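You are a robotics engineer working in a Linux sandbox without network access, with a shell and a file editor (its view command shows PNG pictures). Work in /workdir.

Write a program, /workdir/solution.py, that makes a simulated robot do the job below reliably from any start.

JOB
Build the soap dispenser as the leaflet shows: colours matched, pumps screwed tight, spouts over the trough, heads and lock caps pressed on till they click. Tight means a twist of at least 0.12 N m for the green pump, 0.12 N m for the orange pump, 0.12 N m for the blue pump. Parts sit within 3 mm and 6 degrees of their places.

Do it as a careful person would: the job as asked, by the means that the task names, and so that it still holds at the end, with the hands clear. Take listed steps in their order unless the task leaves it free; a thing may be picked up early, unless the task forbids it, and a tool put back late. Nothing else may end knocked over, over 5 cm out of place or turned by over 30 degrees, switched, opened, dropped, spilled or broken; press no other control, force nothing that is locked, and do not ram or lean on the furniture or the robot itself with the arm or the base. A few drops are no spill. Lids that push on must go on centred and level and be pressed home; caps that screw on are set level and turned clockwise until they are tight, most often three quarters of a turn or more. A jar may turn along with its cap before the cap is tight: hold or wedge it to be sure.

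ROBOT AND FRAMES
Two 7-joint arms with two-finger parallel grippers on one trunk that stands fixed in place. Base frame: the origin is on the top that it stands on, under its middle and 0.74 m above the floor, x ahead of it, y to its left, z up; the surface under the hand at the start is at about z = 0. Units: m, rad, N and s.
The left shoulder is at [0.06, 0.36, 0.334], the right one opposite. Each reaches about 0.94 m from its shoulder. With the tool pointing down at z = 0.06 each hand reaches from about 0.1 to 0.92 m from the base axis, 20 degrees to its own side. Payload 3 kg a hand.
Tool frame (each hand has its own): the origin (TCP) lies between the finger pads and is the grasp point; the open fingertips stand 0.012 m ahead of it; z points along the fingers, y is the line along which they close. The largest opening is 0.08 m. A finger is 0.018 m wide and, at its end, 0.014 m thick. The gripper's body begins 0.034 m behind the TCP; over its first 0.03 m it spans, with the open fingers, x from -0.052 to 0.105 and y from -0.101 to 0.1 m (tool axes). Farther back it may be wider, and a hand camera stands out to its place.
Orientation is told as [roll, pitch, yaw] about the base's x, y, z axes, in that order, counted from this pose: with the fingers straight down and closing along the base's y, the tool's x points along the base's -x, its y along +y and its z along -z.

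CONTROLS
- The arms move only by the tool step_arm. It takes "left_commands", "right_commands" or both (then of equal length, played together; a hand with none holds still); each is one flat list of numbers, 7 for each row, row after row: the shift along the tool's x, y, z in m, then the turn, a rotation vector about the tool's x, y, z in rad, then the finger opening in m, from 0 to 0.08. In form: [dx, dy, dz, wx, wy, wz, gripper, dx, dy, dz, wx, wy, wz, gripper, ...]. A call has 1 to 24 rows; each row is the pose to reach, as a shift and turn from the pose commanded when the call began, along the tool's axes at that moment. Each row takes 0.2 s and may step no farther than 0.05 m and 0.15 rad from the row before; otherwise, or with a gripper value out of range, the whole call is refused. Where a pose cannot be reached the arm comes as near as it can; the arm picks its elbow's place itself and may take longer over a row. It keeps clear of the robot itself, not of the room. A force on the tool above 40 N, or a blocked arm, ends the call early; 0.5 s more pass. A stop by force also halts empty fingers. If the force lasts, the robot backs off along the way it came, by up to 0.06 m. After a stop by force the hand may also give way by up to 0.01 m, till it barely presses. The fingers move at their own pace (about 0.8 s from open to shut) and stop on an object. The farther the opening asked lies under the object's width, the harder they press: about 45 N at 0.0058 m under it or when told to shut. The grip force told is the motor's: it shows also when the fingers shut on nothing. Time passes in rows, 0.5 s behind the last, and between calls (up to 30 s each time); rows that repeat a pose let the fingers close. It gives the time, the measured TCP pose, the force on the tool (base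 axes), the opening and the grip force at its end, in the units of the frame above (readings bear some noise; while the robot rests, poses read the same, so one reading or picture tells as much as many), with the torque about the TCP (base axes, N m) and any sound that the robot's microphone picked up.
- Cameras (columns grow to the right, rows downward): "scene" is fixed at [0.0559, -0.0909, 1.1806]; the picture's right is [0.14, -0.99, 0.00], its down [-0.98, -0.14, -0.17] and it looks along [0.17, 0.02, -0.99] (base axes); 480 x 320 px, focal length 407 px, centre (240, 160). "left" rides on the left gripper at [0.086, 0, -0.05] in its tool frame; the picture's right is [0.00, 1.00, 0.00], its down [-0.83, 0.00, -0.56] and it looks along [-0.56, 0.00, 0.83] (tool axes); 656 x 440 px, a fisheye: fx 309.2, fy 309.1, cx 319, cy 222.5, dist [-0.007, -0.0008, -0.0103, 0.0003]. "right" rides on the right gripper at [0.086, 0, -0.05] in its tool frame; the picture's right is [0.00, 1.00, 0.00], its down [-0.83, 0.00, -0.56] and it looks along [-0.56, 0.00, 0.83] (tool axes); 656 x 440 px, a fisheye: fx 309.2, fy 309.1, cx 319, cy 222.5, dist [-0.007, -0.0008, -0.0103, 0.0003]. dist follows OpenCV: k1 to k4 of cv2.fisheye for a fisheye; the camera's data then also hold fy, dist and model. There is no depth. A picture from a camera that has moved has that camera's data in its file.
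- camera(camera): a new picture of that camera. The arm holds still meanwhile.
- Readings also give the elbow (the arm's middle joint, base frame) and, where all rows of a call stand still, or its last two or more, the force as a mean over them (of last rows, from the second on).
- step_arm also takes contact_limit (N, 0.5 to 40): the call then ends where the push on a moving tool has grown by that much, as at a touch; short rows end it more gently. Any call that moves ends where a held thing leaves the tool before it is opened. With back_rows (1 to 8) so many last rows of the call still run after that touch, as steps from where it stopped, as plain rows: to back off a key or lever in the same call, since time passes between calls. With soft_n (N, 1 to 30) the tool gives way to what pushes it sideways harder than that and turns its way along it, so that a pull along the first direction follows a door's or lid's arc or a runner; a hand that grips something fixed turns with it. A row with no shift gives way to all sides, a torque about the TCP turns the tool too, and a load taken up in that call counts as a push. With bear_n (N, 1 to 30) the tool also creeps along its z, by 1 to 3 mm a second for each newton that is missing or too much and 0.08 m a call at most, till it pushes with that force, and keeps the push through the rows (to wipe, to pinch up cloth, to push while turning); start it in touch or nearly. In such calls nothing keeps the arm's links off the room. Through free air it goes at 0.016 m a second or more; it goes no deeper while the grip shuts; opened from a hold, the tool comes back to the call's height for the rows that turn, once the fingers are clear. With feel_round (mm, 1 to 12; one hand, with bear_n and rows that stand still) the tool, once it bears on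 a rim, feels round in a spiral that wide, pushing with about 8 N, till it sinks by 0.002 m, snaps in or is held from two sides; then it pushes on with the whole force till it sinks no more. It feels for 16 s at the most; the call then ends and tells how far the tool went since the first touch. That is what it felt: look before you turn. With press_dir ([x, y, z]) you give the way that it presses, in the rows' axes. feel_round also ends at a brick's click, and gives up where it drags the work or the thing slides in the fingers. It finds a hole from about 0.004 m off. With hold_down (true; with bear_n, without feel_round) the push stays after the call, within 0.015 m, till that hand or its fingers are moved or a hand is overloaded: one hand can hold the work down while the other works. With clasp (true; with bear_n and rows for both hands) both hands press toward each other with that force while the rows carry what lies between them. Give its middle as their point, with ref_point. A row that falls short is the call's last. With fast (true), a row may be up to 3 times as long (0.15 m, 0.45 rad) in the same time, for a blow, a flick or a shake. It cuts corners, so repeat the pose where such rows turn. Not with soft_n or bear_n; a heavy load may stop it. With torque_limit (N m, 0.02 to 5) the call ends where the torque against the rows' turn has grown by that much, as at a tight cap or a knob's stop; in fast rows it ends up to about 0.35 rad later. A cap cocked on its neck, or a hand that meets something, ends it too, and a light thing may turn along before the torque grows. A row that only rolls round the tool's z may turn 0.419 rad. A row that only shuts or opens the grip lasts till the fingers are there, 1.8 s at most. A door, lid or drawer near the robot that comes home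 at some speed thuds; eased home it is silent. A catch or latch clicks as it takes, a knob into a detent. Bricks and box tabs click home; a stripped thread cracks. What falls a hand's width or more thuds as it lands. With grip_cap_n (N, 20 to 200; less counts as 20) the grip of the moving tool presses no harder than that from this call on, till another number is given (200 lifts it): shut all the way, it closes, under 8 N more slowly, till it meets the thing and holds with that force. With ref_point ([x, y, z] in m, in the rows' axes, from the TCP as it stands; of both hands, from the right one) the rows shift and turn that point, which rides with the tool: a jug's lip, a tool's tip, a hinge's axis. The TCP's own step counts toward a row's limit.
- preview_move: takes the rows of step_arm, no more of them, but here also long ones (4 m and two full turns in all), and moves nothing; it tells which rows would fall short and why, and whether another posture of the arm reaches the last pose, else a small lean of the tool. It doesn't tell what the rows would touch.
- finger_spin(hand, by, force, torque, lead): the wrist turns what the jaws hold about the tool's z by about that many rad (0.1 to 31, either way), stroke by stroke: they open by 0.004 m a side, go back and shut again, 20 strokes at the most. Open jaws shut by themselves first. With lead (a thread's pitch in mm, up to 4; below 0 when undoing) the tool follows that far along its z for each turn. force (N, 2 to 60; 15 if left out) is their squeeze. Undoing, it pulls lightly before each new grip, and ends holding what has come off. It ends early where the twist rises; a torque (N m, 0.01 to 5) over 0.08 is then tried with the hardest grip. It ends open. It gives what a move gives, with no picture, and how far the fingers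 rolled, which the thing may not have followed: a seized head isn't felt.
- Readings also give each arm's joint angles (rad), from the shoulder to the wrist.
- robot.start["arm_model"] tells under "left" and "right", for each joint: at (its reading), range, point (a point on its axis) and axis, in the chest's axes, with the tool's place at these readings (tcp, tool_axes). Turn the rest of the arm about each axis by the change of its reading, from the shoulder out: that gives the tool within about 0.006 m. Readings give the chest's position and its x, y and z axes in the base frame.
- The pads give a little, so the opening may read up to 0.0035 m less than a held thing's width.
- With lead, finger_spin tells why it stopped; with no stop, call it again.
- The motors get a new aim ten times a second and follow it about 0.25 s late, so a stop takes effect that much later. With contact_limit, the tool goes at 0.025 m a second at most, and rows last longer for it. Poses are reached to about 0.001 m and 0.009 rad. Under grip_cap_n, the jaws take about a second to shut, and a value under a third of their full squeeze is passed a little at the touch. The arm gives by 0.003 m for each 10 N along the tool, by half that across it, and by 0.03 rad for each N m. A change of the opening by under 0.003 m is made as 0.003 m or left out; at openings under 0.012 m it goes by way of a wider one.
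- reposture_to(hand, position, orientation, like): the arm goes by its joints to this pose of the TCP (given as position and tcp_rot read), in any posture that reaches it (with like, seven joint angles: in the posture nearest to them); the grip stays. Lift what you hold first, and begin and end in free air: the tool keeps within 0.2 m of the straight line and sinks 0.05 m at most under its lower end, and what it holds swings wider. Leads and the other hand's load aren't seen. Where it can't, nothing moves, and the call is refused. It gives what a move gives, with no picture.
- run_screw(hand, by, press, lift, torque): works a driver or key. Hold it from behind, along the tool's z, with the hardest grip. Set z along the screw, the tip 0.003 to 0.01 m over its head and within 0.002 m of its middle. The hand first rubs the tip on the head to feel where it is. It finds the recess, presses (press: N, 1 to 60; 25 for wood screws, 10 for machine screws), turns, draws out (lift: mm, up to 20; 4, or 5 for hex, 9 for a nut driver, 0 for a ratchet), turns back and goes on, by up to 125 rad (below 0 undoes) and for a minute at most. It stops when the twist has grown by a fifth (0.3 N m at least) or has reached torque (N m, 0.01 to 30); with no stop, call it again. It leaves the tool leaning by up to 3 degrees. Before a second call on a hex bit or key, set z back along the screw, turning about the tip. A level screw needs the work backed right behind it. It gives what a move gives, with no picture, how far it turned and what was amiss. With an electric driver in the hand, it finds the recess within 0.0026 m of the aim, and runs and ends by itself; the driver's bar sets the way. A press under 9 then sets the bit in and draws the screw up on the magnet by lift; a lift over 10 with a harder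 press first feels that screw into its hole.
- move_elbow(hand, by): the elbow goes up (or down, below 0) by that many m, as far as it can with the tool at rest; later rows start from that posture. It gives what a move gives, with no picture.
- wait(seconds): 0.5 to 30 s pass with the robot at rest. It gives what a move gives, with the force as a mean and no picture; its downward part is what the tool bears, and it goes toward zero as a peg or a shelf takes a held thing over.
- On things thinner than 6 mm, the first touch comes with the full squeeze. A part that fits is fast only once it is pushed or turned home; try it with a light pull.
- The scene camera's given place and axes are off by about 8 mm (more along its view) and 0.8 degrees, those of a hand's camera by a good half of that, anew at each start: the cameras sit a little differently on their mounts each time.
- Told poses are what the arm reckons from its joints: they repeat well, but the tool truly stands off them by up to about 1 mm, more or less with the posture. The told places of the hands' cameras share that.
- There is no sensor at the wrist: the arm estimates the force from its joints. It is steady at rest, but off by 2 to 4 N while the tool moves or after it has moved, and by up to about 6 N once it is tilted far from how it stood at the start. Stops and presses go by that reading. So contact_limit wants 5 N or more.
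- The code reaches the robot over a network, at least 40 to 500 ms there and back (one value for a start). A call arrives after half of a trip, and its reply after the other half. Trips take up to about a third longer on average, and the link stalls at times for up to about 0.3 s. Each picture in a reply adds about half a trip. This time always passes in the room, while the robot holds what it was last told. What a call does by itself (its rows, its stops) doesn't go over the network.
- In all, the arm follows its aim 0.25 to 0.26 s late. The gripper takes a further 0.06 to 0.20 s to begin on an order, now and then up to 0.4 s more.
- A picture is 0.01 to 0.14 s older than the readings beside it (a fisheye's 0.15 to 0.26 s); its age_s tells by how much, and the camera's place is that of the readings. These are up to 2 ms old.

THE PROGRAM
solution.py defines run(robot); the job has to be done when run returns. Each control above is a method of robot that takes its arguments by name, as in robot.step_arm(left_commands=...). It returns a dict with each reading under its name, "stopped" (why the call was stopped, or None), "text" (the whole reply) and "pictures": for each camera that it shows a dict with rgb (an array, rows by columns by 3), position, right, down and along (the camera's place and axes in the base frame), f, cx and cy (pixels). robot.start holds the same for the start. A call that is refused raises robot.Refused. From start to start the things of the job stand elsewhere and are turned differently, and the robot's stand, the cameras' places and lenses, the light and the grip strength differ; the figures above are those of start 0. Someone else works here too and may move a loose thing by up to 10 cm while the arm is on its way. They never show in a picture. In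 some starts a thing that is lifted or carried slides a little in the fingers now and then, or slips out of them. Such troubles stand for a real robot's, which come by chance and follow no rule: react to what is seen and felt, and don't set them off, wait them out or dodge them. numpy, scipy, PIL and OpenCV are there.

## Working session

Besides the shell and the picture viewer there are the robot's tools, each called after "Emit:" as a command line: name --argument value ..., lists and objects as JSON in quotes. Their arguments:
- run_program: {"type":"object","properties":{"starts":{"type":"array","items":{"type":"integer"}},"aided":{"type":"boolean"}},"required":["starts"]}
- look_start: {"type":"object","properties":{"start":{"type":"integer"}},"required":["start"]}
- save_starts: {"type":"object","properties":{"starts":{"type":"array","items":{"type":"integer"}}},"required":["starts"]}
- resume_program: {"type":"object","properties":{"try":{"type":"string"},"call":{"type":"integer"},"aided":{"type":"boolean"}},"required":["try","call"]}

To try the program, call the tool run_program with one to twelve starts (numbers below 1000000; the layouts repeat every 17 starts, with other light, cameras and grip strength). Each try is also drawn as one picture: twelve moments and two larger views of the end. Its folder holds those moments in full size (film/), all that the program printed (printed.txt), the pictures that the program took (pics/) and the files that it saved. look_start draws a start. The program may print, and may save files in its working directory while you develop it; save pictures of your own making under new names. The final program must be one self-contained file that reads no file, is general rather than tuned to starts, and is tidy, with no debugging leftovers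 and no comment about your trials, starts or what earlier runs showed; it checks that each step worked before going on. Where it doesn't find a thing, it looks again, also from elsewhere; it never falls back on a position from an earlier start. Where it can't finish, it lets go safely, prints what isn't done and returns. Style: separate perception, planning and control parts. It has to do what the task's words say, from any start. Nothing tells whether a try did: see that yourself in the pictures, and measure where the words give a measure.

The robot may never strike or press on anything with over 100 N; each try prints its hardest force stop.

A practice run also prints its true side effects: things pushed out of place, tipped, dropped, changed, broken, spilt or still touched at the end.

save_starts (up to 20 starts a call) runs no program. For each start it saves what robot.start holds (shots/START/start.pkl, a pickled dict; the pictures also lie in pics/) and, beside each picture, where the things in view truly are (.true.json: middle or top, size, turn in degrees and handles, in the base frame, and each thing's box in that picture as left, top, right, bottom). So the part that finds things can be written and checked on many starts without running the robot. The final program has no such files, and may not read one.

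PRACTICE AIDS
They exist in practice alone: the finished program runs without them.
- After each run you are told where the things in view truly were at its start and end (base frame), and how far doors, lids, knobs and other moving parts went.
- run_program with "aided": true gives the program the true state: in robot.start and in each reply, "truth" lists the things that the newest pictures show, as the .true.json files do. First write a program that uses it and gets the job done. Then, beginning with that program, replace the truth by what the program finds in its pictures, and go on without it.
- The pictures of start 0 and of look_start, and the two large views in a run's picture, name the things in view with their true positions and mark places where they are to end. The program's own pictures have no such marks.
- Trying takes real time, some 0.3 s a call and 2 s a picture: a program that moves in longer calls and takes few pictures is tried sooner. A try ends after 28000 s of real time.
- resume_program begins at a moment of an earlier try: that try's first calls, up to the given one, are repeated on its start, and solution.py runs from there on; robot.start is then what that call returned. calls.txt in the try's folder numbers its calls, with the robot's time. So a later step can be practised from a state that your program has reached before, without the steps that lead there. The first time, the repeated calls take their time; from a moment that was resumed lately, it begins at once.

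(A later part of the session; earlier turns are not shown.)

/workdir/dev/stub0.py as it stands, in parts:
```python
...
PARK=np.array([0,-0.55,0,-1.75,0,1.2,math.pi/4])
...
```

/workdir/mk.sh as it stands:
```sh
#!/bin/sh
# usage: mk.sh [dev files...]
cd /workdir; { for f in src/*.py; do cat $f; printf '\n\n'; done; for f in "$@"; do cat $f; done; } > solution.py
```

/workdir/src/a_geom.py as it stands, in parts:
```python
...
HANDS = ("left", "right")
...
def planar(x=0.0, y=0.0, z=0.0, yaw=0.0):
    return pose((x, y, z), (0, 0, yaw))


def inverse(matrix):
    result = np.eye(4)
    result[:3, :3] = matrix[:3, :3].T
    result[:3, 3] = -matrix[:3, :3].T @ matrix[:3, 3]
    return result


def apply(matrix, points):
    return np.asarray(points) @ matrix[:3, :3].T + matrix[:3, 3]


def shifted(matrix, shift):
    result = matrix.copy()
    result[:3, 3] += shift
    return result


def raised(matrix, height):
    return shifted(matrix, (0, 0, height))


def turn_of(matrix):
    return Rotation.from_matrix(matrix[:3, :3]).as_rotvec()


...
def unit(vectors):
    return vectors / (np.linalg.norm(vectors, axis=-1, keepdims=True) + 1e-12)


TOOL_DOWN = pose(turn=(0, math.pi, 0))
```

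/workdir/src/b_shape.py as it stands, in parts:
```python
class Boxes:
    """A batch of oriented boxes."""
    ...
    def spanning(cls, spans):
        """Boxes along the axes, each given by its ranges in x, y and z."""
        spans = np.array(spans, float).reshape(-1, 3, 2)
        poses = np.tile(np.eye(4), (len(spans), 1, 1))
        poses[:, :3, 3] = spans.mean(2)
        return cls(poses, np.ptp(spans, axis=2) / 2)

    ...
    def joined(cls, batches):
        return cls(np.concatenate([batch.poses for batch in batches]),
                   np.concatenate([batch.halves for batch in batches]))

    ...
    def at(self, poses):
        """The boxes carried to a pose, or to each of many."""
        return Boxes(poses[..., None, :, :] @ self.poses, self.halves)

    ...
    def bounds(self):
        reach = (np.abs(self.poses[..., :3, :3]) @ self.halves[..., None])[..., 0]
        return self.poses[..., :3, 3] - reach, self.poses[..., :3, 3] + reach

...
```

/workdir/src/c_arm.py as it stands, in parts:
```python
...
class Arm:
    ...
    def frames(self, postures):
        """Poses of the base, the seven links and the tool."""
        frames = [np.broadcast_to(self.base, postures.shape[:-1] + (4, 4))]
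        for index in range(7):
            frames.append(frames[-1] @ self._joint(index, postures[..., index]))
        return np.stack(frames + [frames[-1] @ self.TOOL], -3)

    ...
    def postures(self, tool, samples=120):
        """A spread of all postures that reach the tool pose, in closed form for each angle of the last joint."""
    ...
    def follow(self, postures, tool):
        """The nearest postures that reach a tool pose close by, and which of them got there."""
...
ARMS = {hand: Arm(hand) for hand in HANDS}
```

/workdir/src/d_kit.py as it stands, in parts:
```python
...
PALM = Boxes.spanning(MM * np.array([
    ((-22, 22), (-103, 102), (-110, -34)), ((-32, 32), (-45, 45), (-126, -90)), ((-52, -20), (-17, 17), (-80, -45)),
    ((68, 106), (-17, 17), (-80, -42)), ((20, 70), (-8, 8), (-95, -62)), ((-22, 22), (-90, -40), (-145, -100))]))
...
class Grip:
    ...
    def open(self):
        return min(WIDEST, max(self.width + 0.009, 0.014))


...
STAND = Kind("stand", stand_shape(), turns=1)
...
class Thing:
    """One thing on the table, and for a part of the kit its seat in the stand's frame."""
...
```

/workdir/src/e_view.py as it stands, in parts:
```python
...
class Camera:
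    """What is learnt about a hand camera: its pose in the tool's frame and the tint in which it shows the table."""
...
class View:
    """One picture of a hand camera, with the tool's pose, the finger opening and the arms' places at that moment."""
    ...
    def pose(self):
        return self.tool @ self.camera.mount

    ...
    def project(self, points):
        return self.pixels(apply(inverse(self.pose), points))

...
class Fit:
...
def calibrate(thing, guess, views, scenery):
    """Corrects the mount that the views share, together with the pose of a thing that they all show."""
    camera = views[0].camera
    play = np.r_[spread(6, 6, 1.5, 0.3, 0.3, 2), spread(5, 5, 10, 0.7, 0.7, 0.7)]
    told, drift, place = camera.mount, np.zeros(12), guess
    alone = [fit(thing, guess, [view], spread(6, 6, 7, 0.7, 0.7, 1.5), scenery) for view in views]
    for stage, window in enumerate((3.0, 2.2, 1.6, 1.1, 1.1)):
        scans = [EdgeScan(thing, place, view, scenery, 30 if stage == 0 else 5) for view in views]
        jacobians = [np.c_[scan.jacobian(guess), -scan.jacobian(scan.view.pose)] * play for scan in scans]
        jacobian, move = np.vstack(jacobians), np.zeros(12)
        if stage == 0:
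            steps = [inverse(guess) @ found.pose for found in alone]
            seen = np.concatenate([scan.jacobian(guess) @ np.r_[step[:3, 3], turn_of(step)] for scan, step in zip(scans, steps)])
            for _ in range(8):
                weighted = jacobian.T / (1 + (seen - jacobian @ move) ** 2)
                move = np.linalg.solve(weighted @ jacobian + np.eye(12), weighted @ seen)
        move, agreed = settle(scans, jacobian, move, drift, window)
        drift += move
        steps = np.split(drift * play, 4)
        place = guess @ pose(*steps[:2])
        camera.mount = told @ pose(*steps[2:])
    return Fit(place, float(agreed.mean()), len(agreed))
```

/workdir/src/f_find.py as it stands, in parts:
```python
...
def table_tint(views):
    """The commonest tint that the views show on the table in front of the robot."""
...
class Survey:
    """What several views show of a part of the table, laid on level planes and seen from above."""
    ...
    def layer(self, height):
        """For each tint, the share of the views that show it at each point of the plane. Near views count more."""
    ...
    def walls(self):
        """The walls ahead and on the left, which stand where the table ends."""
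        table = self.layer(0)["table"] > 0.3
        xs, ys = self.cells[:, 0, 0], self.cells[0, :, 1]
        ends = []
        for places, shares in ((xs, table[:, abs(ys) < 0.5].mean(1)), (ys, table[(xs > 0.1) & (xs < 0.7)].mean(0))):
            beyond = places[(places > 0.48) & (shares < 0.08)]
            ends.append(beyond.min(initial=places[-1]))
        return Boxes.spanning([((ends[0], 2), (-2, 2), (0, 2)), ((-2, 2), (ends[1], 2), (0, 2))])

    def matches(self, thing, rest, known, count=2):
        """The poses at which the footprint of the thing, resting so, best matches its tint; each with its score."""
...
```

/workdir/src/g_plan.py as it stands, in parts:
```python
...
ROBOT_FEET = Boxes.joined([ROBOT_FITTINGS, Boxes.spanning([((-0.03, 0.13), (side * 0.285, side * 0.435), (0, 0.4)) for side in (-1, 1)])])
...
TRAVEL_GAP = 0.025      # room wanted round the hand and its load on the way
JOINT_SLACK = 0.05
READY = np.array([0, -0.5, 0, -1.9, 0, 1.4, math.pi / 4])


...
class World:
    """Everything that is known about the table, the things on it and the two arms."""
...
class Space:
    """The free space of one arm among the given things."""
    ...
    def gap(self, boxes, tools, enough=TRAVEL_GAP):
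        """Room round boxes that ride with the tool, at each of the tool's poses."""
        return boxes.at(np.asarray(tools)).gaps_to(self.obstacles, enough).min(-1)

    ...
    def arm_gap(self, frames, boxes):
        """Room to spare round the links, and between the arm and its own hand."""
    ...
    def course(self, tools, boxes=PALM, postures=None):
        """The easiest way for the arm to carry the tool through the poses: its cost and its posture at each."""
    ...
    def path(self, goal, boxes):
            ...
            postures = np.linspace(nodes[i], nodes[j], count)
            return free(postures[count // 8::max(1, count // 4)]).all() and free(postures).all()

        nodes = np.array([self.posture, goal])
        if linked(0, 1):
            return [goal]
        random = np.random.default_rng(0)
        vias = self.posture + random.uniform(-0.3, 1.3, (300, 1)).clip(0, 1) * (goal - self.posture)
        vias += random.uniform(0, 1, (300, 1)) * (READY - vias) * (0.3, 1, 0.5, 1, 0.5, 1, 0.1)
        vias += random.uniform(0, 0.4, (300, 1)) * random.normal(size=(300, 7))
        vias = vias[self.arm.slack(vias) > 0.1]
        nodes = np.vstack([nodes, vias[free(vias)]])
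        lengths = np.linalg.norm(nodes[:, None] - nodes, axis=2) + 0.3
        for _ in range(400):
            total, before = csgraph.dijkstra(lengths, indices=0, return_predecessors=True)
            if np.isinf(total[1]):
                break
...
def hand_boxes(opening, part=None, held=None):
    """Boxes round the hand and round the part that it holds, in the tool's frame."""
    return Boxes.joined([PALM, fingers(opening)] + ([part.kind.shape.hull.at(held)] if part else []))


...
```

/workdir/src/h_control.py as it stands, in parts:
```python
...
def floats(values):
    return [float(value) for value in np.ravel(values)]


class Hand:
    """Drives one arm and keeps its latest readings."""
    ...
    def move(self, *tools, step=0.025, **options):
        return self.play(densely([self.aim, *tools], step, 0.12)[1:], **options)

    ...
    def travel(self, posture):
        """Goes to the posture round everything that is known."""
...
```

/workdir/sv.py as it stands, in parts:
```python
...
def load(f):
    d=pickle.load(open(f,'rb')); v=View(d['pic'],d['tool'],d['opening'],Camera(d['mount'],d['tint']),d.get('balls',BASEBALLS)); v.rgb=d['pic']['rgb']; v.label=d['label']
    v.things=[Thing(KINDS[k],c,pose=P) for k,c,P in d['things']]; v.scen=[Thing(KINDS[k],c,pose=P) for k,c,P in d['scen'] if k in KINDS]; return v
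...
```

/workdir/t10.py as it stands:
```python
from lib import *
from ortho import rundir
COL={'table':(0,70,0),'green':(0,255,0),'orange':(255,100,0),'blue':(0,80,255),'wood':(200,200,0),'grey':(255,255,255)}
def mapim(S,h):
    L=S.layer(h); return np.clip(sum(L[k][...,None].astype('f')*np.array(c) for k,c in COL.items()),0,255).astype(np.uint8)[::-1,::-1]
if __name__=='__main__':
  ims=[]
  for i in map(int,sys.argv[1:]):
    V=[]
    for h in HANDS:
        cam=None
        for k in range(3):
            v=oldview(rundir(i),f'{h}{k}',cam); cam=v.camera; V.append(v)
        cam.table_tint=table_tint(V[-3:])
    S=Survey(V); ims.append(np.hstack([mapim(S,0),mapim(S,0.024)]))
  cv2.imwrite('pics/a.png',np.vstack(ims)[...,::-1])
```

View /workdir/pics/a.png

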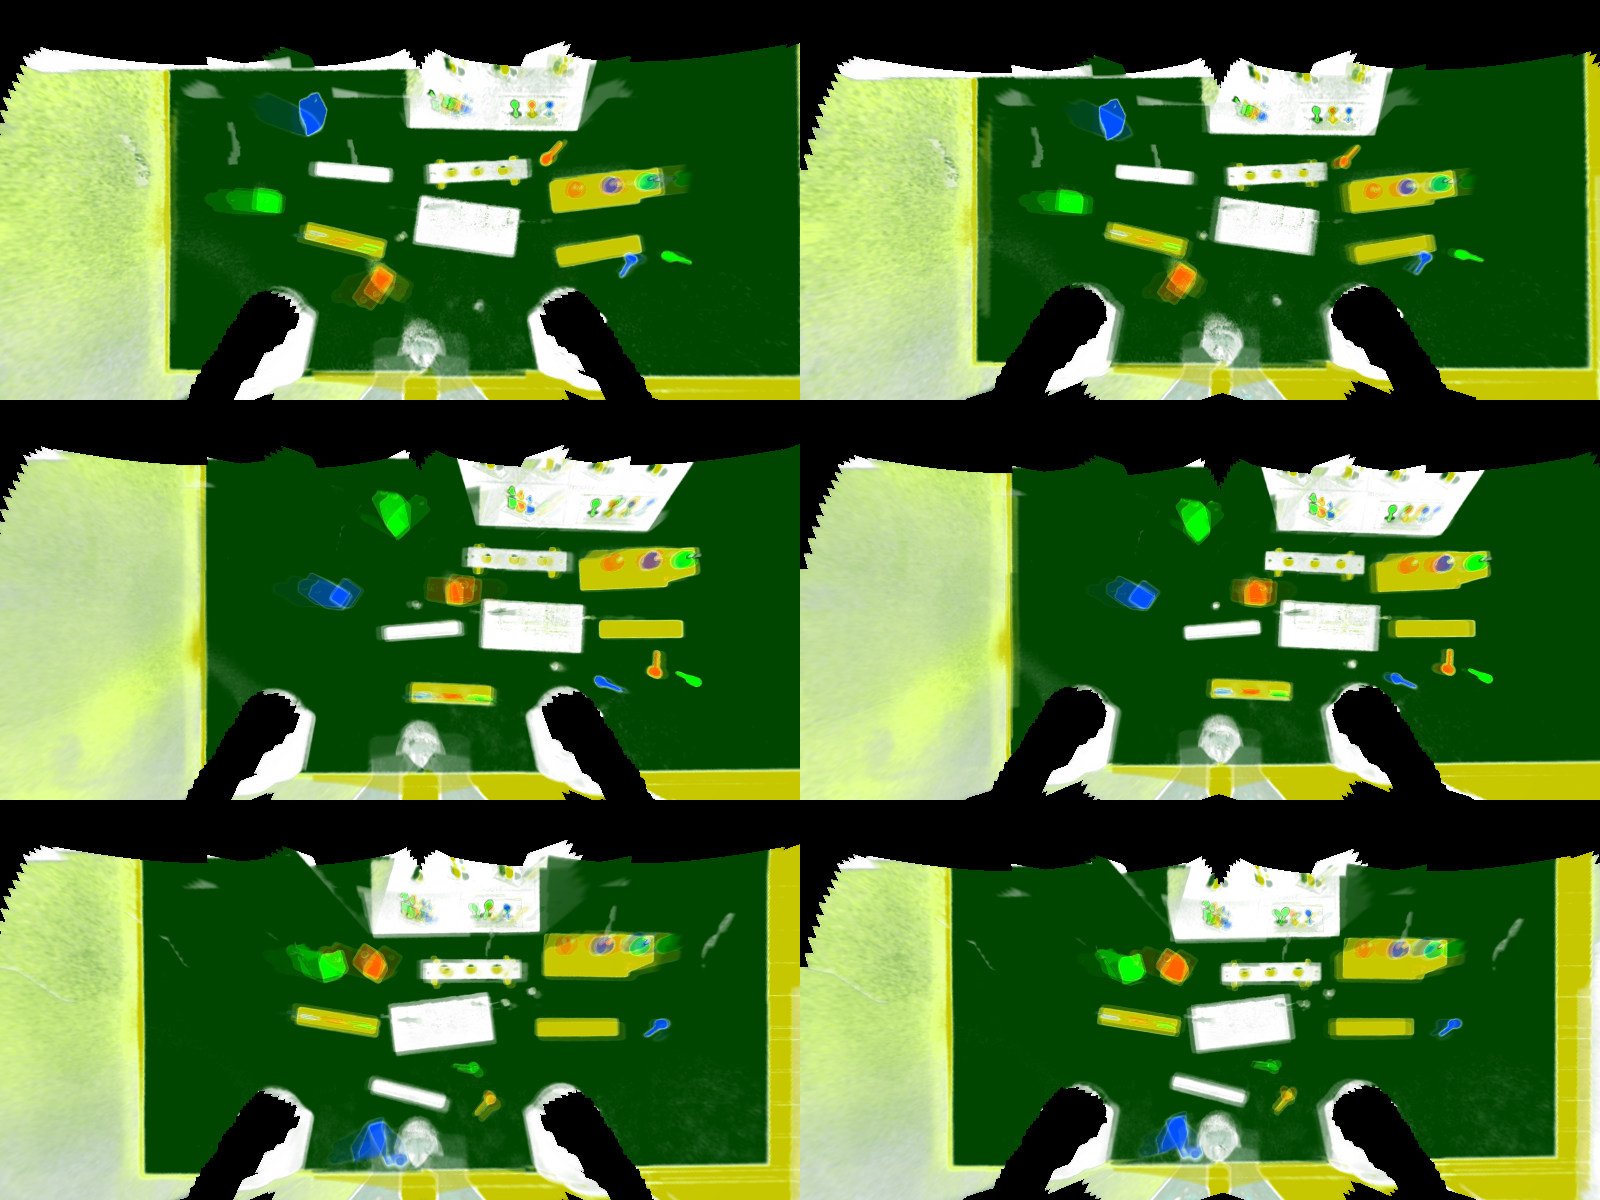

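```bash
cd /workdir && python - <<'E'
s=open('src/f_find.py').read()
s=s.replace('self.layer(0)["table"] > 0.3','self.layer(0)["table"] > 0.75')
open('src/f_find.py','w').write(s)
s=open('src/e_view.py').read()
s=s.replace('''    """Corrects the mount that the views share, together with the pose of a thing that they all show."""
    camera = views[0].camera
''','''    """The true mount of the views' camera, found together with the pose of a thing that they all show."""
    camera = views[0].camera
''')
s=s.replace('''        camera.mount = told @ pose(*steps[2:])
    return Fit(place, float(agreed.mean()), len(agreed))''','''        camera.mount = told @ pose(*steps[2:])
    mount, camera.mount = camera.mount, told
    return Fit(place, float(agreed.mean()), len(agreed)), mount''')
open('src/e_view.py','w').write(s)
s=open('src/g_plan.py').read()
s=s.replace('''READY = np.array([0, -0.5, 0, -1.9, 0, 1.4, math.pi / 4])
''','''PARK = np.array([0, -0.55, 0, -1.75, 0, 1.2, math.pi / 4])
PEER = np.array([0, -0.4, 0, -1.9, 0, 0.95, math.pi / 4])
DOWNWARD = 0.6          # pitch of the tool at which its camera looks straight down
''').replace("(READY - vias)","(PARK - vias)")
s+='''

def sight(point, away, yaw, pitch, mount):
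    """The tool's pose at which its camera looks at the point from that far."""
    tool = planar(yaw=yaw) @ pose(turn=(0, pitch, 0)) @ TOOL_DOWN
    return shifted(tool, point - apply(tool @ mount, (0, 0, away)))


def vantages(world, hand, tools, count, boxes):
    """Postures for the easiest of the tool's poses, in their order; poses without room are left out."""
    space = Space(world, hand, world.things)
    courses = [space.course([tool], boxes) for tool in tools if space.gap(boxes, [tool])[0] >= TRAVEL_GAP]
    courses = [course for course in courses if course]
    return [courses[index][1][-1] for index in sorted(np.argsort([cost for cost, _ in courses])[:count])]
'''
open('src/g_plan.py','w').write(s)
E
cat > dev/e14.py <<'E'
import pickle,time
np.set_printoptions(precision=3,suppress=True,linewidth=170)
def show(T): return f'{(T[:3,3]*1000).round(2)} rot {np.degrees(turn_of(T)).round(2)}'
PICS=[]
_vi=View.__init__
def _vi2(s,picture,*a): _vi(s,picture,*a); s.pic={k:picture[k] for k in('rgb','f','fy','cx','cy','dist')}; s.told=s.camera.mount
View.__init__=_vi2
def dump(name,views): pickle.dump([dict(pic=v.pic,tool=v.tool,told=v.told,mount=v.camera.mount,tint=v.camera.table_tint,balls=v.balls,hand=v.side) for v in views],open(name+'.pkl','wb'))
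def look(H): v=H.look(); v.side=H.name; return v
STATIONS=((0.15,0.13),(0.45,0.12),(0.32,0.34),(0.5,0.55),(0.17,0.62))
def run(robot):
    w=World(); HS={h:Hand(robot,w,h) for h in HANDS}
    low=Boxes.spanning([((-2,2),(-2,2),(0,0.13)),((0.42,2),(-2,2),(0,0.28))])
    w.room=Boxes.joined([low,Boxes.spanning([((0.78,2),(-2,2),(0,2)),((-2,2),(max(0.5,HS['left'].pose[1,3]+0.13),2),(0,2))])])
    for H in HS.values(): H.move(raised(H.aim,0.1))
    for H in HS.values(): H.travel(PARK)
    high=[]
    for H in HS.values():
        H.travel(PEER); own=[look(H)]; H.travel(PARK); own.append(look(H)); H.camera.table_tint=table_tint(own); high+=own
    dump('high',high)
    S=Survey(high); walls=S.walls(); w.room=Boxes.joined([low,walls]); print('walls',walls.bounds()[0][[0,1],[0,1]])
    sc,P=S.matches(Thing(STAND),np.eye(4),ROBOT_FEET)[0]; print('stand',sc,show(P)); mid=[]
    for H in HS.values():
        views=[]
        for pitch,away in((0,0.28),(DOWNWARD,0.28)):
            for q in vantages(w,H.name,[sight(P[:3,3]+(0,0,0.02),away,yaw,pitch,H.camera.mount) for yaw in np.radians(np.arange(-135,181,45))],4,H.boxes):
                H.travel(q); views.append(look(H))
        t=time.time(); R=[calibrate(w.stand,P@planar(yaw=a),views,[]) for a in(0,math.pi)]; f,M=max(R,key=lambda r:r[0].support)
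        print(H.name,len(views),[round(r[0].support,2) for r in R],show(f.pose),'mount',show(inverse(H.camera.mount)@M),round(time.time()-t,1)); H.camera.mount=M; dump('cal_'+H.name,views)
        for x,y in STATIONS:
            for q in vantages(w,H.name,[sight((x,y*H.arm.side,0),0.42,yaw,DOWNWARD,M) for yaw in np.radians([0,90,180,-90])],1,H.boxes):
                H.travel(q); mid.append(look(H))
        H.travel(PARK)
    dump('mid',mid); print('mid',len(mid))
E
./mk.sh dev/e14.py
```

```text
(no output)
```

Emit:
run_program --starts '[1,3]'

```text
start 1: the program ran to its end; ended at 121 s after 71 calls; force stops 0; side effects: none; picture: runs/017_start1/film.png
truly, at the start (base frame, m): dispenser stand middle [0.262, 0.3, 0.054], turned -90.0 degrees; green square bottle middle [0.29, 0.499, 0.051], turned -82.0 degrees; green name plate middle [0.159, 0.501, 0.022], turned -88.0 degrees; orange square bottle middle [0.067, 0.619, 0.051], turned 82.0 degrees; orange name plate middle [0.158, 0.571, 0.022], turned -88.0 degrees; blue square bottle middle [0.334, 0.579, 0.051], turned -34.0 degrees; blue name plate middle [0.156, 0.641, 0.022], turned -88.0 degrees; lock bar middle [0.404, 0.255, 0.015], turned -94.0 degrees; drip trough middle [0.227, 0.612, 0.009], turned 94.0 degrees; green pump middle [0.309, -0.079, 0.076], turned -97.0 degrees; green pump head middle [0.026, 0.176, 0.01], turned 179.0 degrees; orange pump middle [0.327, 0.06, 0.076], turned -97.0 degrees; orange pump head middle [0.151, 0.123, 0.01], turned -7.0 degrees; blue pump middle [0.318, -0.009, 0.076], turned -97.0 degrees; blue pump head middle [0.456, -0.018, 0.01], turned -132.0 degrees; lock cap middle [0.398, 0.455, 0.01], turned -175.0 degrees
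truly, at the end (base frame, m): dispenser stand middle [0.262, 0.3, 0.054], turned -90.0 degrees; green square bottle middle [0.29, 0.499, 0.051], turned -82.0 degrees; green name plate middle [0.159, 0.501, 0.022], turned -88.0 degrees; orange square bottle middle [0.067, 0.619, 0.051], turned 82.0 degrees; orange name plate middle [0.158, 0.571, 0.022], turned -88.0 degrees; blue square bottle middle [0.334, 0.579, 0.051], turned -34.0 degrees; blue name plate middle [0.156, 0.641, 0.022], turned -88.0 degrees; lock bar middle [0.404, 0.255, 0.015], turned -94.0 degrees; drip trough middle [0.227, 0.612, 0.009], turned 94.0 degrees; green pump middle [0.309, -0.079, 0.076], turned -97.0 degrees; green pump head middle [0.026, 0.176, 0.01], turned 179.0 degrees; orange pump middle [0.327, 0.06, 0.076], turned -97.0 degrees; orange pump head middle [0.151, 0.123, 0.01], turned -7.0 degrees; blue pump middle [0.318, -0.009, 0.076], turned -97.0 degrees; blue pump head middle [0.456, -0.018, 0.01], turned -132.0 degrees; lock cap middle [0.398, 0.455, 0.01], turned -175.0 degrees
walls [0.7   1.047]
stand 0.8163650035858154 [257.5 295.    0. ] rot [ 0.    0.   89.52]
left 1 [0.54, 0.94] [258.47 298.45   0.14] rot [ -0.07  -0.   -90.01] mount [-0.69  2.39  6.29] rot [0.   0.15 0.06] 0.3
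right 3 [0.39, 0.84] [260.75 299.88   0.09] rot [  0.08  -0.28 -89.39] mount [-9.04 -0.31  0.61] rot [ 0.17  0.2  -0.26] 1.3
mid 10

start 3: the program crashed; ended at 38 s after 26 calls; force stops 0; side effects: none; picture: runs/017_start3/film.png
truly, at the start (base frame, m): dispenser stand middle [0.282, -0.279, 0.054], turned -93.0 degrees; green square bottle middle [0.531, 0.056, 0.051], turned -139.0 degrees; green name plate middle [0.115, -0.149, 0.022], turned -93.0 degrees; orange square bottle middle [0.361, -0.09, 0.051], turned 174.0 degrees; orange name plate middle [0.118, -0.079, 0.022], turned -93.0 degrees; blue square bottle middle [0.358, 0.2, 0.051], turned -36.0 degrees; blue name plate middle [0.122, -0.009, 0.022], turned -93.0 degrees; lock bar middle [0.441, -0.24, 0.015], turned -93.0 degrees; drip trough middle [0.273, -0.006, 0.009], turned -86.0 degrees; green pump middle [0.413, -0.576, 0.076], turned -88.0 degrees; green pump head middle [0.154, -0.658, 0.01], turned 154.0 degrees; orange pump middle [0.408, -0.437, 0.076], turned -88.0 degrees; orange pump head middle [0.188, -0.58, 0.01], turned 87.0 degrees; blue pump middle [0.411, -0.507, 0.076], turned -88.0 degrees; blue pump head middle [0.139, -0.465, 0.01], turned -23.0 degrees; lock cap middle [0.337, 0.01, 0.01], turned 163.0 degrees
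truly, at the end (base frame, m): dispenser stand middle [0.282, -0.279, 0.054], turned -93.0 degrees; green square bottle middle [0.531, 0.056, 0.051], turned -139.0 degrees; green name plate middle [0.115, -0.149, 0.022], turned -93.0 degrees; orange square bottle middle [0.361, -0.09, 0.051], turned 174.0 degrees; orange name plate middle [0.118, -0.079, 0.022], turned -93.0 degrees; blue square bottle middle [0.358, 0.2, 0.051], turned -36.0 degrees; blue name plate middle [0.122, -0.009, 0.022], turned -93.0 degrees; lock bar middle [0.441, -0.24, 0.015], turned -93.0 degrees; drip trough middle [0.273, -0.006, 0.009], turned -86.0 degrees; green pump middle [0.413, -0.576, 0.076], turned -88.0 degrees; green pump head middle [0.154, -0.658, 0.01], turned 154.0 degrees; orange pump middle [0.408, -0.437, 0.076], turned -88.0 degrees; orange pump head middle [0.188, -0.58, 0.01], turned 87.0 degrees; blue pump middle [0.411, -0.507, 0.076], turned -88.0 degrees; blue pump head middle [0.139, -0.465, 0.01], turned -23.0 degrees; lock cap middle [0.337, 0.01, 0.01], turned 163.0 degrees
walls [0.748 0.537]
stand 0.8288590312004089 [ 285. -280.    0.] rot [ 0.    0.   87.62]
Traceback (most recent call last):
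  File "solution.py", line 1276, in travel
    self.swing(stop)
    ~~~~~~~~~~^^^^^^
  File "solution.py", line 1262, in swing
    self._read(self.robot.reposture_to(hand=self.name, position=floats(tool[:3, 3]), orientation=floats(angles),
               ~~~~~~~~~~~~~~~~~~~~~~~^^^^^^^^^^^^^^^^^^^^^^^^^^^^^^^^^^^^^^^^^^^^^^^^^^^^^^^^^^^^^^^^^^^^^^^^^^
Refused: it found no way there; nothing moved

During handling of the above exception, another exception occurred:

Traceback (most recent call last):
  File "solution.py", line 1320, in run
    H.travel(q); views.append(look(H))
    ~~~~~~~~^^^
  File "solution.py", line 1278, in travel
    raise Trouble(f"the {self.name} arm refuses its path ({refusal})")
<run_path>.Trouble: the left arm refuses its path (it found no way there; nothing moved)
```

```bash
cd /workdir && tail -14 runs/017_start3/calls.txt | tr '\n' ';'; cat >> lib.py <<'E'

def views_of(f,told=False):
    cams={}; V=[]
    for d in pickle.load(open(f,'rb')):
        cam=cams.setdefault(d['hand'],Camera(d['told'] if told else d['mount'],d['tint']))
        v=View(d['pic'],d['tool'],0.08,cam,d['balls']); v.rgb=d['pic']['rgb']; v.side=d['hand']; V.append(v)
    return V
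E
cat > t11.py <<'E'
from lib import *
from t10 import mapim
V=views_of('runs/017_start3/high.pkl'); w=World(); w.postures={h:PARK.copy() for h in HANDS}
low=Boxes.spanning([((-2,2),(-2,2),(0,0.13)),((0.42,2),(-2,2),(0,0.28))]); S=Survey(V); w.room=Boxes.joined([low,S.walls()])
B=hand_boxes(0.08); A=ARMS['left']
for pitch in(0,0.6):
  for q in vantages(w,'left',[sight(np.array((0.285,-0.28,0.02)),0.28,yaw,pitch,V[0].camera.mount) for yaw in np.radians(np.arange(-135,181,45))],4,B):
    path=Space(w,'left',[]).path(q,B); print('goal',q)
    for g in path:
        s=w.postures['left']; n=math.ceil(np.abs((g-s)[:6]).max()/0.9+0.01)
        for stop in np.linspace(s,g,n+1)[1:]:
            qs=np.linspace(w.postures['left'],stop,12); T=A.tool(qs); print('  ',stop,T[-1,:3,3],'sink',round(min(T[0,2,3],T[-1,2,3])-T[:,2,3].min(),3),'gap',Space(w,'left',[]).arm_gap(A.frames(qs),B).min().round(3)); w.postures['left']=stop
V1=views_of('runs/017_start1/high.pkl')
cv2.imwrite('pics/a.png',np.vstack([np.hstack([mapim(S,0),mapim(Survey(V1),0)]),cv2.resize(np.hstack([v.rgb[::-1,::-1] for v in V1]),(1600,268))])[...,::-1])
E
python t11.py
```

```text
12 16.2 s wait;13 16.5 s camera;14 17.9 s reposture_to;15 19.1 s wait;16 19.4 s camera;17 26.4 s reposture_to;18 28.1 s reposture_to;19 30.3 s reposture_to;20 31.5 s wait;21 31.8 s camera;22 34.0 s reposture_to;23 35.2 s wait;24 35.5 s camera;25 37.8 s reposture_to;goal [-1.0953  0.3399 -0.105  -1.9665  0.0471  2.3042  1.1304]
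   [-0.5181 -0.264  -0.0509 -1.8092  0.0079  1.5619  0.974 ] [0.4561 0.1062 0.5472] sink 0.0 gap 0.023
   [-1.0361  0.022  -0.1018 -1.8684  0.0157  1.9238  1.1626] [ 0.3036 -0.1606  0.4019] sink 0.0 gap 0.111
   [-1.0953  0.3399 -0.105  -1.9665  0.0471  2.3042  1.1304] [ 0.2845 -0.2083  0.2017] sink 0.0 gap 0.059
goal [-1.0678  0.357  -0.2298 -1.9503  0.1065  2.2959  0.2165]
   [-1.0678  0.357  -0.2298 -1.9503  0.1065  2.2959  0.2165] [ 0.2339 -0.2296  0.2017] sink 0.0 gap 0.046
goal [-1.1281  0.6522 -0.2495 -1.4809  0.1757  2.1111 -1.419 ]
   [-0.984   0.2285 -0.2936 -1.6476  0.2476  2.1223 -0.7528] [ 0.2966 -0.2778  0.415 ] sink 0.0 gap 0.046
   [-1.1281  0.6522 -0.2495 -1.4809  0.1757  2.1111 -1.419 ] [ 0.2346 -0.3311  0.2017] sink 0.0 gap 0.031
goal [-1.1837  0.7659 -0.1158 -1.2682  0.0894  2.0291 -2.0924]
   [-1.1837  0.7659 -0.1158 -1.2682  0.0894  2.0291 -2.0924] [ 0.2855 -0.3517  0.2017] sink 0.0 gap 0.031
goal [-0.5798  0.3634 -0.6576 -2.2402 -0.3219  3.0851 -1.6114]
   [-0.8817  0.5646 -0.3867 -1.7542 -0.1162  2.5571 -1.8519] [ 0.2811 -0.3217  0.2039] sink 0.003 gap 0.035
   [-0.5798  0.3634 -0.6576 -2.2402 -0.3219  3.0851 -1.6114] [ 0.2855 -0.2366  0.2105] sink 0.0 gap 0.035
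```

View /workdir/pics/a.png

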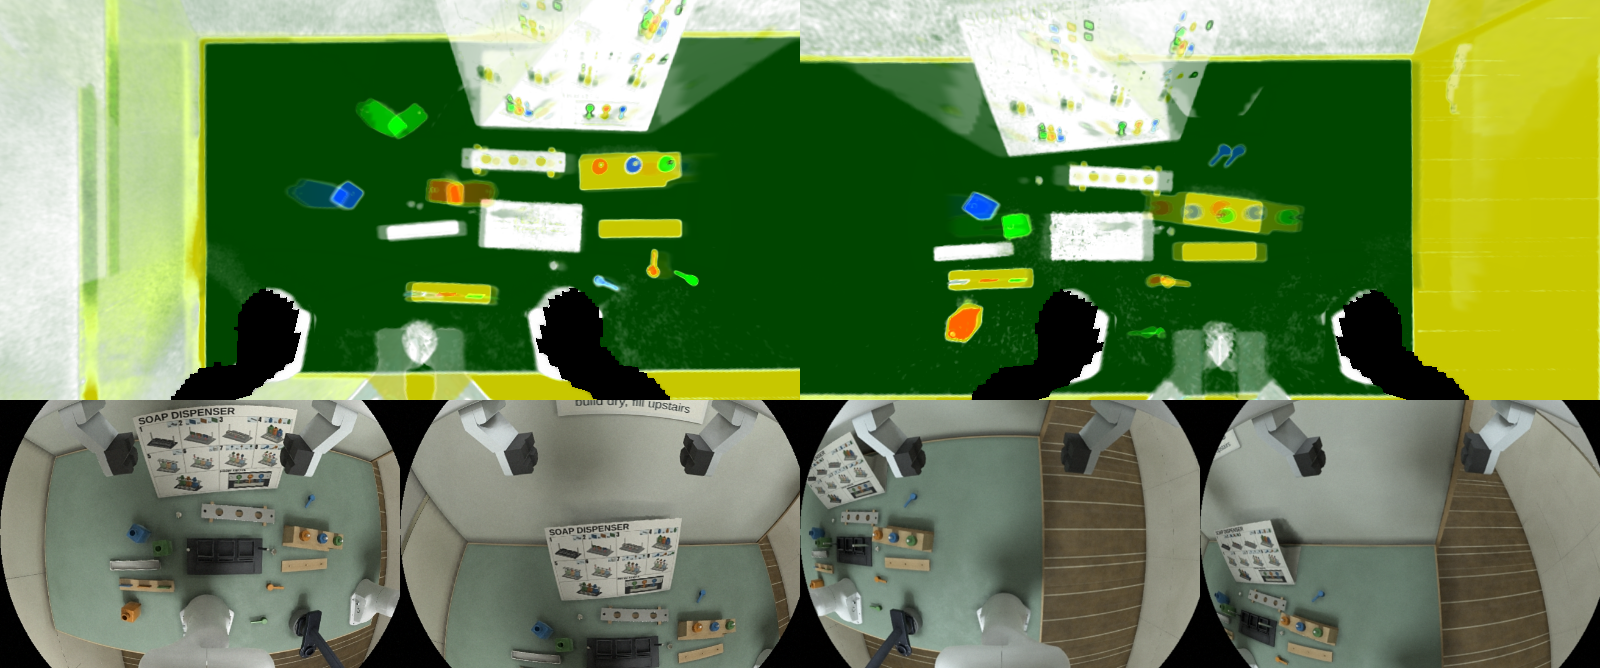

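```bash
cd /workdir && cat > dev/e15.py <<'E'
np.set_printoptions(precision=3,suppress=True,linewidth=170)
def run(robot):
    w=World(); HS={h:Hand(robot,w,h) for h in HANDS}
    w.room=Boxes.spanning([((-2,2),(-2,2),(0,0.13)),((0.45,2),(-2,2),(0,0.28)),((0.74,2),(-2,2),(0,2)),((-2,2),(0.52,2),(0,2))])
    for H in HS.values(): H.move(raised(H.aim,0.1))
    for H in HS.values(): H.travel(PARK)
    first=True
    for name,start,goal in(('left',(0.33,-0.25,0.2),(0.06,-0.36,0.2)),('left',(0.3,0.0,0.2),(0.0,0.0,0.2)),('right',(0.3,-0.55,0.2),(0.06,-0.4,0.2))):
        H=HS[name]
        for yaw in(-135,-90,-45,0,45,90):
            T=planar(*start,np.radians(yaw))@TOOL_DOWN; q=vantages(w,name,[T],1,H.boxes)
            if not q: continue
            try: H.travel(q[0])
            except Trouble as e: print(yaw,e); continue
            d=unit(np.subtract(goal,start)); tools=[shifted(H.aim,d*0.01*k) for k in range(1,25)]
            rows=[[*(inverse(H.aim)@t)[:3,3],0,0,0,0.08] for t in tools]
            r=robot.preview_move(**{name+'_commands':floats(rows)}); print(name,start,yaw,r['text'][:420 if first else 200].replace('\n',' / ')); first=False
            S=Space(w,name,[]); S.obstacles=S.obstacles[np.arange(len(S.obstacles.poses))!=7]; q=w.postures[name][None]; G=[]
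            for t in tools: q,_=H.arm.follow(q,t); G.append((S.gap(H.boxes,[t],0.04)[0],S.arm_gap(H.arm.frames(q),H.boxes)[0]))
            print('   hand',(np.array(G)[:,0]*1000).astype(int)[:20],'\n   arm ',(np.array(G)[:,1]*1000).astype(int)[:20])
        H.travel(PARK)
E
./mk.sh dev/e15.py
```

```text
(no output)
```

Emit:
run_program --starts '[3]'

```text
start 3: the program ran to its end; ended at 74 s after 51 calls; force stops 0; side effects: none; picture: runs/018_start3/film.png
truly, at the start (base frame, m): dispenser stand middle [0.282, -0.279, 0.054], turned -93.0 degrees; green square bottle middle [0.531, 0.056, 0.051], turned -139.0 degrees; green name plate middle [0.115, -0.149, 0.022], turned -93.0 degrees; orange square bottle middle [0.361, -0.09, 0.051], turned 174.0 degrees; orange name plate middle [0.118, -0.079, 0.022], turned -93.0 degrees; blue square bottle middle [0.358, 0.2, 0.051], turned -36.0 degrees; blue name plate middle [0.122, -0.009, 0.022], turned -93.0 degrees; lock bar middle [0.441, -0.24, 0.015], turned -93.0 degrees; drip trough middle [0.273, -0.006, 0.009], turned -86.0 degrees; green pump middle [0.413, -0.576, 0.076], turned -88.0 degrees; green pump head middle [0.154, -0.658, 0.01], turned 154.0 degrees; orange pump middle [0.408, -0.437, 0.076], turned -88.0 degrees; orange pump head middle [0.188, -0.58, 0.01], turned 87.0 degrees; blue pump middle [0.411, -0.507, 0.076], turned -88.0 degrees; blue pump head middle [0.139, -0.465, 0.01], turned -23.0 degrees; lock cap middle [0.337, 0.01, 0.01], turned 163.0 degrees
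truly, at the end (base frame, m): dispenser stand middle [0.282, -0.279, 0.054], turned -93.0 degrees; green square bottle middle [0.531, 0.056, 0.051], turned -139.0 degrees; green name plate middle [0.115, -0.149, 0.022], turned -93.0 degrees; orange square bottle middle [0.361, -0.09, 0.051], turned 174.0 degrees; orange name plate middle [0.118, -0.079, 0.022], turned -93.0 degrees; blue square bottle middle [0.358, 0.2, 0.051], turned -36.0 degrees; blue name plate middle [0.122, -0.009, 0.022], turned -93.0 degrees; lock bar middle [0.441, -0.24, 0.015], turned -93.0 degrees; drip trough middle [0.273, -0.006, 0.009], turned -86.0 degrees; green pump middle [0.413, -0.576, 0.076], turned -88.0 degrees; green pump head middle [0.154, -0.658, 0.01], turned 154.0 degrees; orange pump middle [0.408, -0.437, 0.076], turned -88.0 degrees; orange pump head middle [0.188, -0.58, 0.01], turned 87.0 degrees; blue pump middle [0.411, -0.507, 0.076], turned -88.0 degrees; blue pump head middle [0.139, -0.465, 0.01], turned -23.0 degrees; lock cap middle [0.337, 0.01, 0.01], turned 163.0 degrees

   arm  [176 177 176 173 170 167 164 161 159  28  25  23  20  18  16  14  12  10   9   7]
90 the left arm refuses its path (it found no way there; nothing moved)
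right (0.3, -0.55, 0.2) -135 right hand would fall short: row 7, 8, 9, 10, 11, 12, 13, 14, 15, 16, 17, 18, 19, 20, 21, 22, 23, 24 (row 7: joint 2, 4 at its end (1 is at the shoulder); short by 0.007 m and 0.0 rad; no clear postur
   hand [40 40 40 40 40 40 40 40 40 40 40 40 40 40 40 40 40 40 40 40] 
   arm  [ 63  55  47  39  27  13   0 -14 -28 -39 -47 -61 -67 -67 -74 -66 -53 -42 -72 -78]
right (0.3, -0.55, 0.2) -90 right hand would fall short: row 7, 8, 9, 10, 11, 12, 13, 14, 15, 16, 17, 18, 19, 20, 21, 22, 23, 24 (row 7: joint 2, 4 at its end (1 is at the shoulder); short by 0.007 m and 0.0 rad; no clear postur
   hand [40 40 40 40 40 40 40 40 40 40 40 40 40 40 40 40 40 40 40 40] 
   arm  [ 62  54  47  39  26  13   0 -14 -27 -37 -49 -62 -66 -66 -75 -66 -53 -38 -71 -78]
right (0.3, -0.55, 0.2) -45 right hand would fall short: row 7, 8, 9, 10, 11, 12, 13, 14, 15, 16, 17, 18, 19, 20, 21, 22, 23, 24 (row 7: joint 2, 4 at its end (1 is at the shoulder); short by 0.007 m and 0.0 rad; no clear postur
   hand [40 40 40 40 40 40 40 40 40 40 40 40 40 40 40 40 40 40 40 40] 
   arm  [ 62  54  47  39  26  13   0 -14 -27 -38 -49 -62 -66 -66 -75 -66 -53 -44 -72 -78]
right (0.3, -0.55, 0.2) 0 right hand would fall short: row 7, 8, 9, 10, 11, 12, 13, 14, 15, 16, 17, 18, 19, 20, 21, 22, 23, 24 (row 7: joint 2, 4 at its end (1 is at the shoulder); short by 0.007 m and 0.0 rad; no clear postur
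   hand [40 40 40 40 40 40 40 40 40 40 40 40 40 40 40 40 40 40 40 40] 
   arm  [ 62  54  46  39  27  14   0 -11 -24 -39 -52 -60 -62 -73 -74 -66 -53 -38 -69 -78]
right (0.3, -0.55, 0.2) 45 right hand would fall short: row 7, 8, 9, 10, 11, 12, 13, 14, 15, 16, 17, 18, 19, 20, 21, 22, 23, 24 (row 7: joint 2, 4 at its end (1 is at the shoulder); short by 0.007 m and 0.0 rad; no clear postur
   hand [40 40 40 40 40 40 40 40 40 40 40 40 40 40 40 40 40 40 40 40] 
   arm  [ 62  54  46  39  28  15   1 -12 -26 -40 -52 -57 -64 -77 -73 -66 -53 -42 -68 -78]
right (0.3, -0.55, 0.2) 90 right hand would fall short: row 7, 8, 9, 10, 11, 12, 13, 14, 15, 16, 17, 18, 19, 20, 21, 22, 23, 24 (row 7: joint 2, 4 at its end (1 is at the shoulder); short by 0.007 m and 0.0 rad; no clear postur
   hand [40 40 40 40 40 40 40 40 40 40 40 40 40 40 40 40 40 40 40 40] 
   arm  [ 62  54  47  39  27  13   0 -13 -27 -40 -50 -55 -69 -76 -73 -65 -52 -38 -67 -78]
```

```bash
cd /workdir && head -34 runs/018_start3/printed.txt | sed -E 's/row ([0-9]+)(, [0-9]+)+/row \1../'
```

```text
left (0.33, -0.25, 0.2) -135 left hand would fall short: row 17.. (row 17: the arm would meet the other arm; short by 0.01 m and 0.0 rad; no clear posture reaches the last pose from here)
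   hand [ 40  40  40  40  40  40  40  40  40  31  22  13   3  -5 -14 -24 -33 -33 -42 -51] 
   arm  [150 151 152  71  68  66  63  60  58  33  25  16   8   0  -8 -16 -24 -31 -39 -46]
left (0.33, -0.25, 0.2) -45 left hand would fall short: row 14.. (row 14: the arm would meet the other arm; short by 0.01 m and 0.0 rad; no clear posture reaches the last pose from here)
   hand [ 40  40  40  40  40  40  40  40  37  30  21  11   2  -6 -15 -25 -34 -43 -52 -62] 
   arm  [ 55  53  50  48  46  44  41  39  35  26  18   9   1  -6 -14 -23 -30 -38 -45 -51]
left (0.33, -0.25, 0.2) 0 left hand would fall short: row 16.. (row 16: the arm would meet the other arm; short by 0.008 m and 0.0 rad; no clear posture reaches the last pose from here)
   hand [ 40  40  40  40  40  40  39  31  22  12   3  -5 -14 -18 -20 -20 -20 -20 -20 -20] 
   arm  [ 62  59  57  55  52  50  48  45  43  28  20  12   3  -4 -12 -21 -28 -36 -43 -50]
left (0.33, -0.25, 0.2) 45 left hand would fall short: row 9.. (row 9: the arm would meet the other arm; short by 0.007 m and 0.0 rad; no clear posture reaches the last 
   hand [ 40  40  40  40  40  40  40  40  39  31  22  13   4  -5 -14 -23 -32 -42 -51 -60] 
   arm  [ 54  52  50  47  45  43  41  38  35  26  18   9   1  -6 -15 -23 -31 -38 -45 -51]
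left (0.3, 0.0, 0.2) -135 every row is in reach
   hand [40 40 40 40 40 40 40 40 40 40 40 40 40 40 40 40 40 40 34 27] 
   arm  [149 150 150 151 152 153 154 154  29  26  24  21  19  17  15  13  11   9   8   7]
left (0.3, 0.0, 0.2) -90 left hand would fall short: row 22.. (row 22: the arm would meet the robot's body; short by 0.009 m and 0.0 rad; no clear posture reaches the last pose from here; it does with the tool turned by
   hand [40 40 40 40 40 40 40 40 40 40 40 40 40 40 40 40 32 22 12  2] 
   arm  [183 180 176 173 170 167 164 161 159  28  25  23  20  18  16  14  12  10   9   7]
left (0.3, 0.0, 0.2) -45 every row is in reach
   hand [40 40 40 40 40 40 40 40 40 40 40 40 40 40 40 40 40 40 34 27] 
   arm  [180 178 175 172 169 165 162 160 157  29  26  24  22  19  17  15  13  11   9   8]
left (0.3, 0.0, 0.2) 0 left hand would fall short: row 22.. (row 22: the arm would meet the robot's body; short by 0.011 m and 0.0 rad; no clear posture reaches the last pose from here; it does with the tool turned by
   hand [40 40 40 40 40 40 40 40 40 40 40 40 40 40 40 39 29 19  9  0] 
   arm  [168 169 169 169 169 168 165 162  29  26  24  21  19  17  15  13  11   9   8   7]
left (0.3, 0.0, 0.2) 45 left hand would fall short: row 24 (row 24: the arm would meet the robot's body; short by 0.01 m and 0.0 rad; another posture of the arm reaches the last pose)
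   hand [40 40 40 40 40 40 40 40 40 40 40 40 40 40 40 40 40 40 34 27] 
   arm  [176 177 176 173 170 167 164 161 159  28  25  23  20  18  16  14  12  10   9   7]
90 the left arm refuses its path (it found no way there; nothing moved)
right (0.3, -0.55, 0.2) -135 right hand would fall short: row 7.. (row 7: joint 2, 4 at its end (1 is at the shoulder); short by 0.007 m and 0.0 rad; no clear postur
   hand [40 40 40 40 40 40 40 40 40 40 40 40 40 40 40 40 40 40 40 40] 
   arm  [ 63  55  47  39  27  13   0 -14 -28 -39 -47 -61 -67 -67 -74 -66 -53 -42 -72 -78]
right (0.3, -0.55, 0.2) -90 right hand would fall short: row 7.. (row 7: joint 2, 4 at its end (1 is at the shoulder); short by 0.007 m and 0.0 rad; no clear postur
   hand [40 40 40 40 40 40 40 40 40 40 40 40 40 40 40 40 40 40 40 40] 
   arm  [ 62  54  47  39  26  13   0 -14 -27 -37 -49 -62 -66 -66 -75 -66 -53 -38 -71 -78]
```

```bash
cd /workdir && cat > dev/e16.py <<'E'
def run(robot):
    w=World(); HS={h:Hand(robot,w,h) for h in HANDS}
    w.room=Boxes.spanning([((-2,2),(-2,2),(0,0.13)),((0.45,2),(-2,2),(0,0.28)),((0.74,2),(-2,2),(0,2)),((-2,2),(0.52,2),(0,2))])
    for H in HS.values(): H.move(raised(H.aim,0.1))
    for H in HS.values(): H.travel(PARK)
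    L,R=HS.values(); L.look(); c=np.array((0.36,-0.12,0.33)); B=[]
    L.travel(vantages(w,'left',[sight(c+(0,0,0.1),0.3,-math.pi/2,-0.8,L.camera.mount)],1,L.boxes)[0])
    for k,yaw in enumerate((0,45,90,135,-45,-90)):
        R.travel(vantages(w,'right',[planar(*c,np.radians(yaw))@TOOL_DOWN],1,R.boxes)[0]); v=L.look(); v.side='left'; B.append((v,R.pose))
    dump('wrist',[v for v,_ in B]); pickle.dump([p for _,p in B],open('tools.pkl','wb'))
E
./mk.sh dev/e14.py dev/e16.py
```

```text
(no output)
```

Emit:
run_program --starts '[2]'

```text
start 2: the program ran to its end; ended at 35 s after 26 calls; force stops 0; side effects: none; picture: runs/019_start2/film.png
truly, at the start (base frame, m): dispenser stand middle [0.318, -0.077, 0.054], turned -96.0 degrees; green square bottle middle [0.096, 0.217, 0.051], turned 135.0 degrees; green name plate middle [0.239, 0.191, 0.022], turned -85.0 degrees; orange square bottle middle [0.391, 0.297, 0.051], turned -91.0 degrees; orange name plate middle [0.233, 0.261, 0.022], turned -85.0 degrees; blue square bottle middle [0.44, 0.411, 0.051], turned 47.0 degrees; blue name plate middle [0.227, 0.331, 0.022], turned -85.0 degrees; lock bar middle [0.453, -0.013, 0.015], turned -98.0 degrees; drip trough middle [0.318, 0.19, 0.009], turned -95.0 degrees; green pump middle [0.351, -0.428, 0.076], turned -94.0 degrees; green pump head middle [0.239, -0.399, 0.01], turned 174.0 degrees; orange pump middle [0.36, -0.288, 0.076], turned -94.0 degrees; orange pump head middle [0.216, -0.201, 0.01], turned -178.0 degrees; blue pump middle [0.356, -0.358, 0.076], turned -94.0 degrees; blue pump head middle [0.475, -0.247, 0.01], turned 147.0 degrees; lock cap middle [0.128, 0.147, 0.01], turned -175.0 degrees
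truly, at the end (base frame, m): dispenser stand middle [0.318, -0.077, 0.054], turned -96.0 degrees; green square bottle middle [0.096, 0.217, 0.051], turned 135.0 degrees; green name plate middle [0.239, 0.191, 0.022], turned -85.0 degrees; orange square bottle middle [0.391, 0.297, 0.051], turned -91.0 degrees; blue square bottle middle [0.44, 0.411, 0.051], turned 47.0 degrees; lock bar middle [0.453, -0.013, 0.015], turned -98.0 degrees; drip trough middle [0.318, 0.19, 0.009], turned -95.0 degrees; green pump middle [0.351, -0.428, 0.076], turned -94.0 degrees; green pump head middle [0.239, -0.399, 0.01], turned 174.0 degrees; orange pump middle [0.36, -0.288, 0.076], turned -94.0 degrees; orange pump head middle [0.216, -0.201, 0.01], turned -178.0 degrees; blue pump middle [0.356, -0.358, 0.076], turned -94.0 degrees; blue pump head middle [0.475, -0.247, 0.01], turned 147.0 degrees; lock cap middle [0.128, 0.147, 0.01], turned -175.0 degrees; lock cap middle [0.176, -0.058, 0.01], turned -42.0 degrees; bar rest middle [0.453, -0.013, 0.006], turned -98.0 degrees
```

```bash
cd /workdir && cat > t12.py <<'E'
from lib import *
V=views_of('runs/019_start2/wrist.pkl'); T=pickle.load(open('runs/019_start2/tools.pkl','rb')); ims=[]
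for v,t,lab in zip(V,T,(0,45,90,135,-45,-90)):
    im=np.ascontiguousarray(v.rgb.copy()); B=PALM.at(t)
    for k,(P,h) in enumerate(zip(B.poses,B.halves)):
        C=np.array(list(itertools.product((-1,1),repeat=3)))
        for a,b in itertools.combinations(C,2):
            if (a!=b).sum()==1: cv2.polylines(im,[v.project(apply(P,np.linspace(a*h,b*h,6))).astype(np.int32)],False,(255,0,0) if k==5 else (0,200,255),1)
    im=np.ascontiguousarray(im[::-1,::-1][:,70:600]); cv2.putText(im,str(lab),(10,30),0,1,(255,255,0),2); ims.append(im)
cv2.imwrite('pics/a.png',np.vstack([np.hstack(ims[:3]),np.hstack(ims[3:])])[...,::-1])
E
python t12.py
```

```text
(no output)
```

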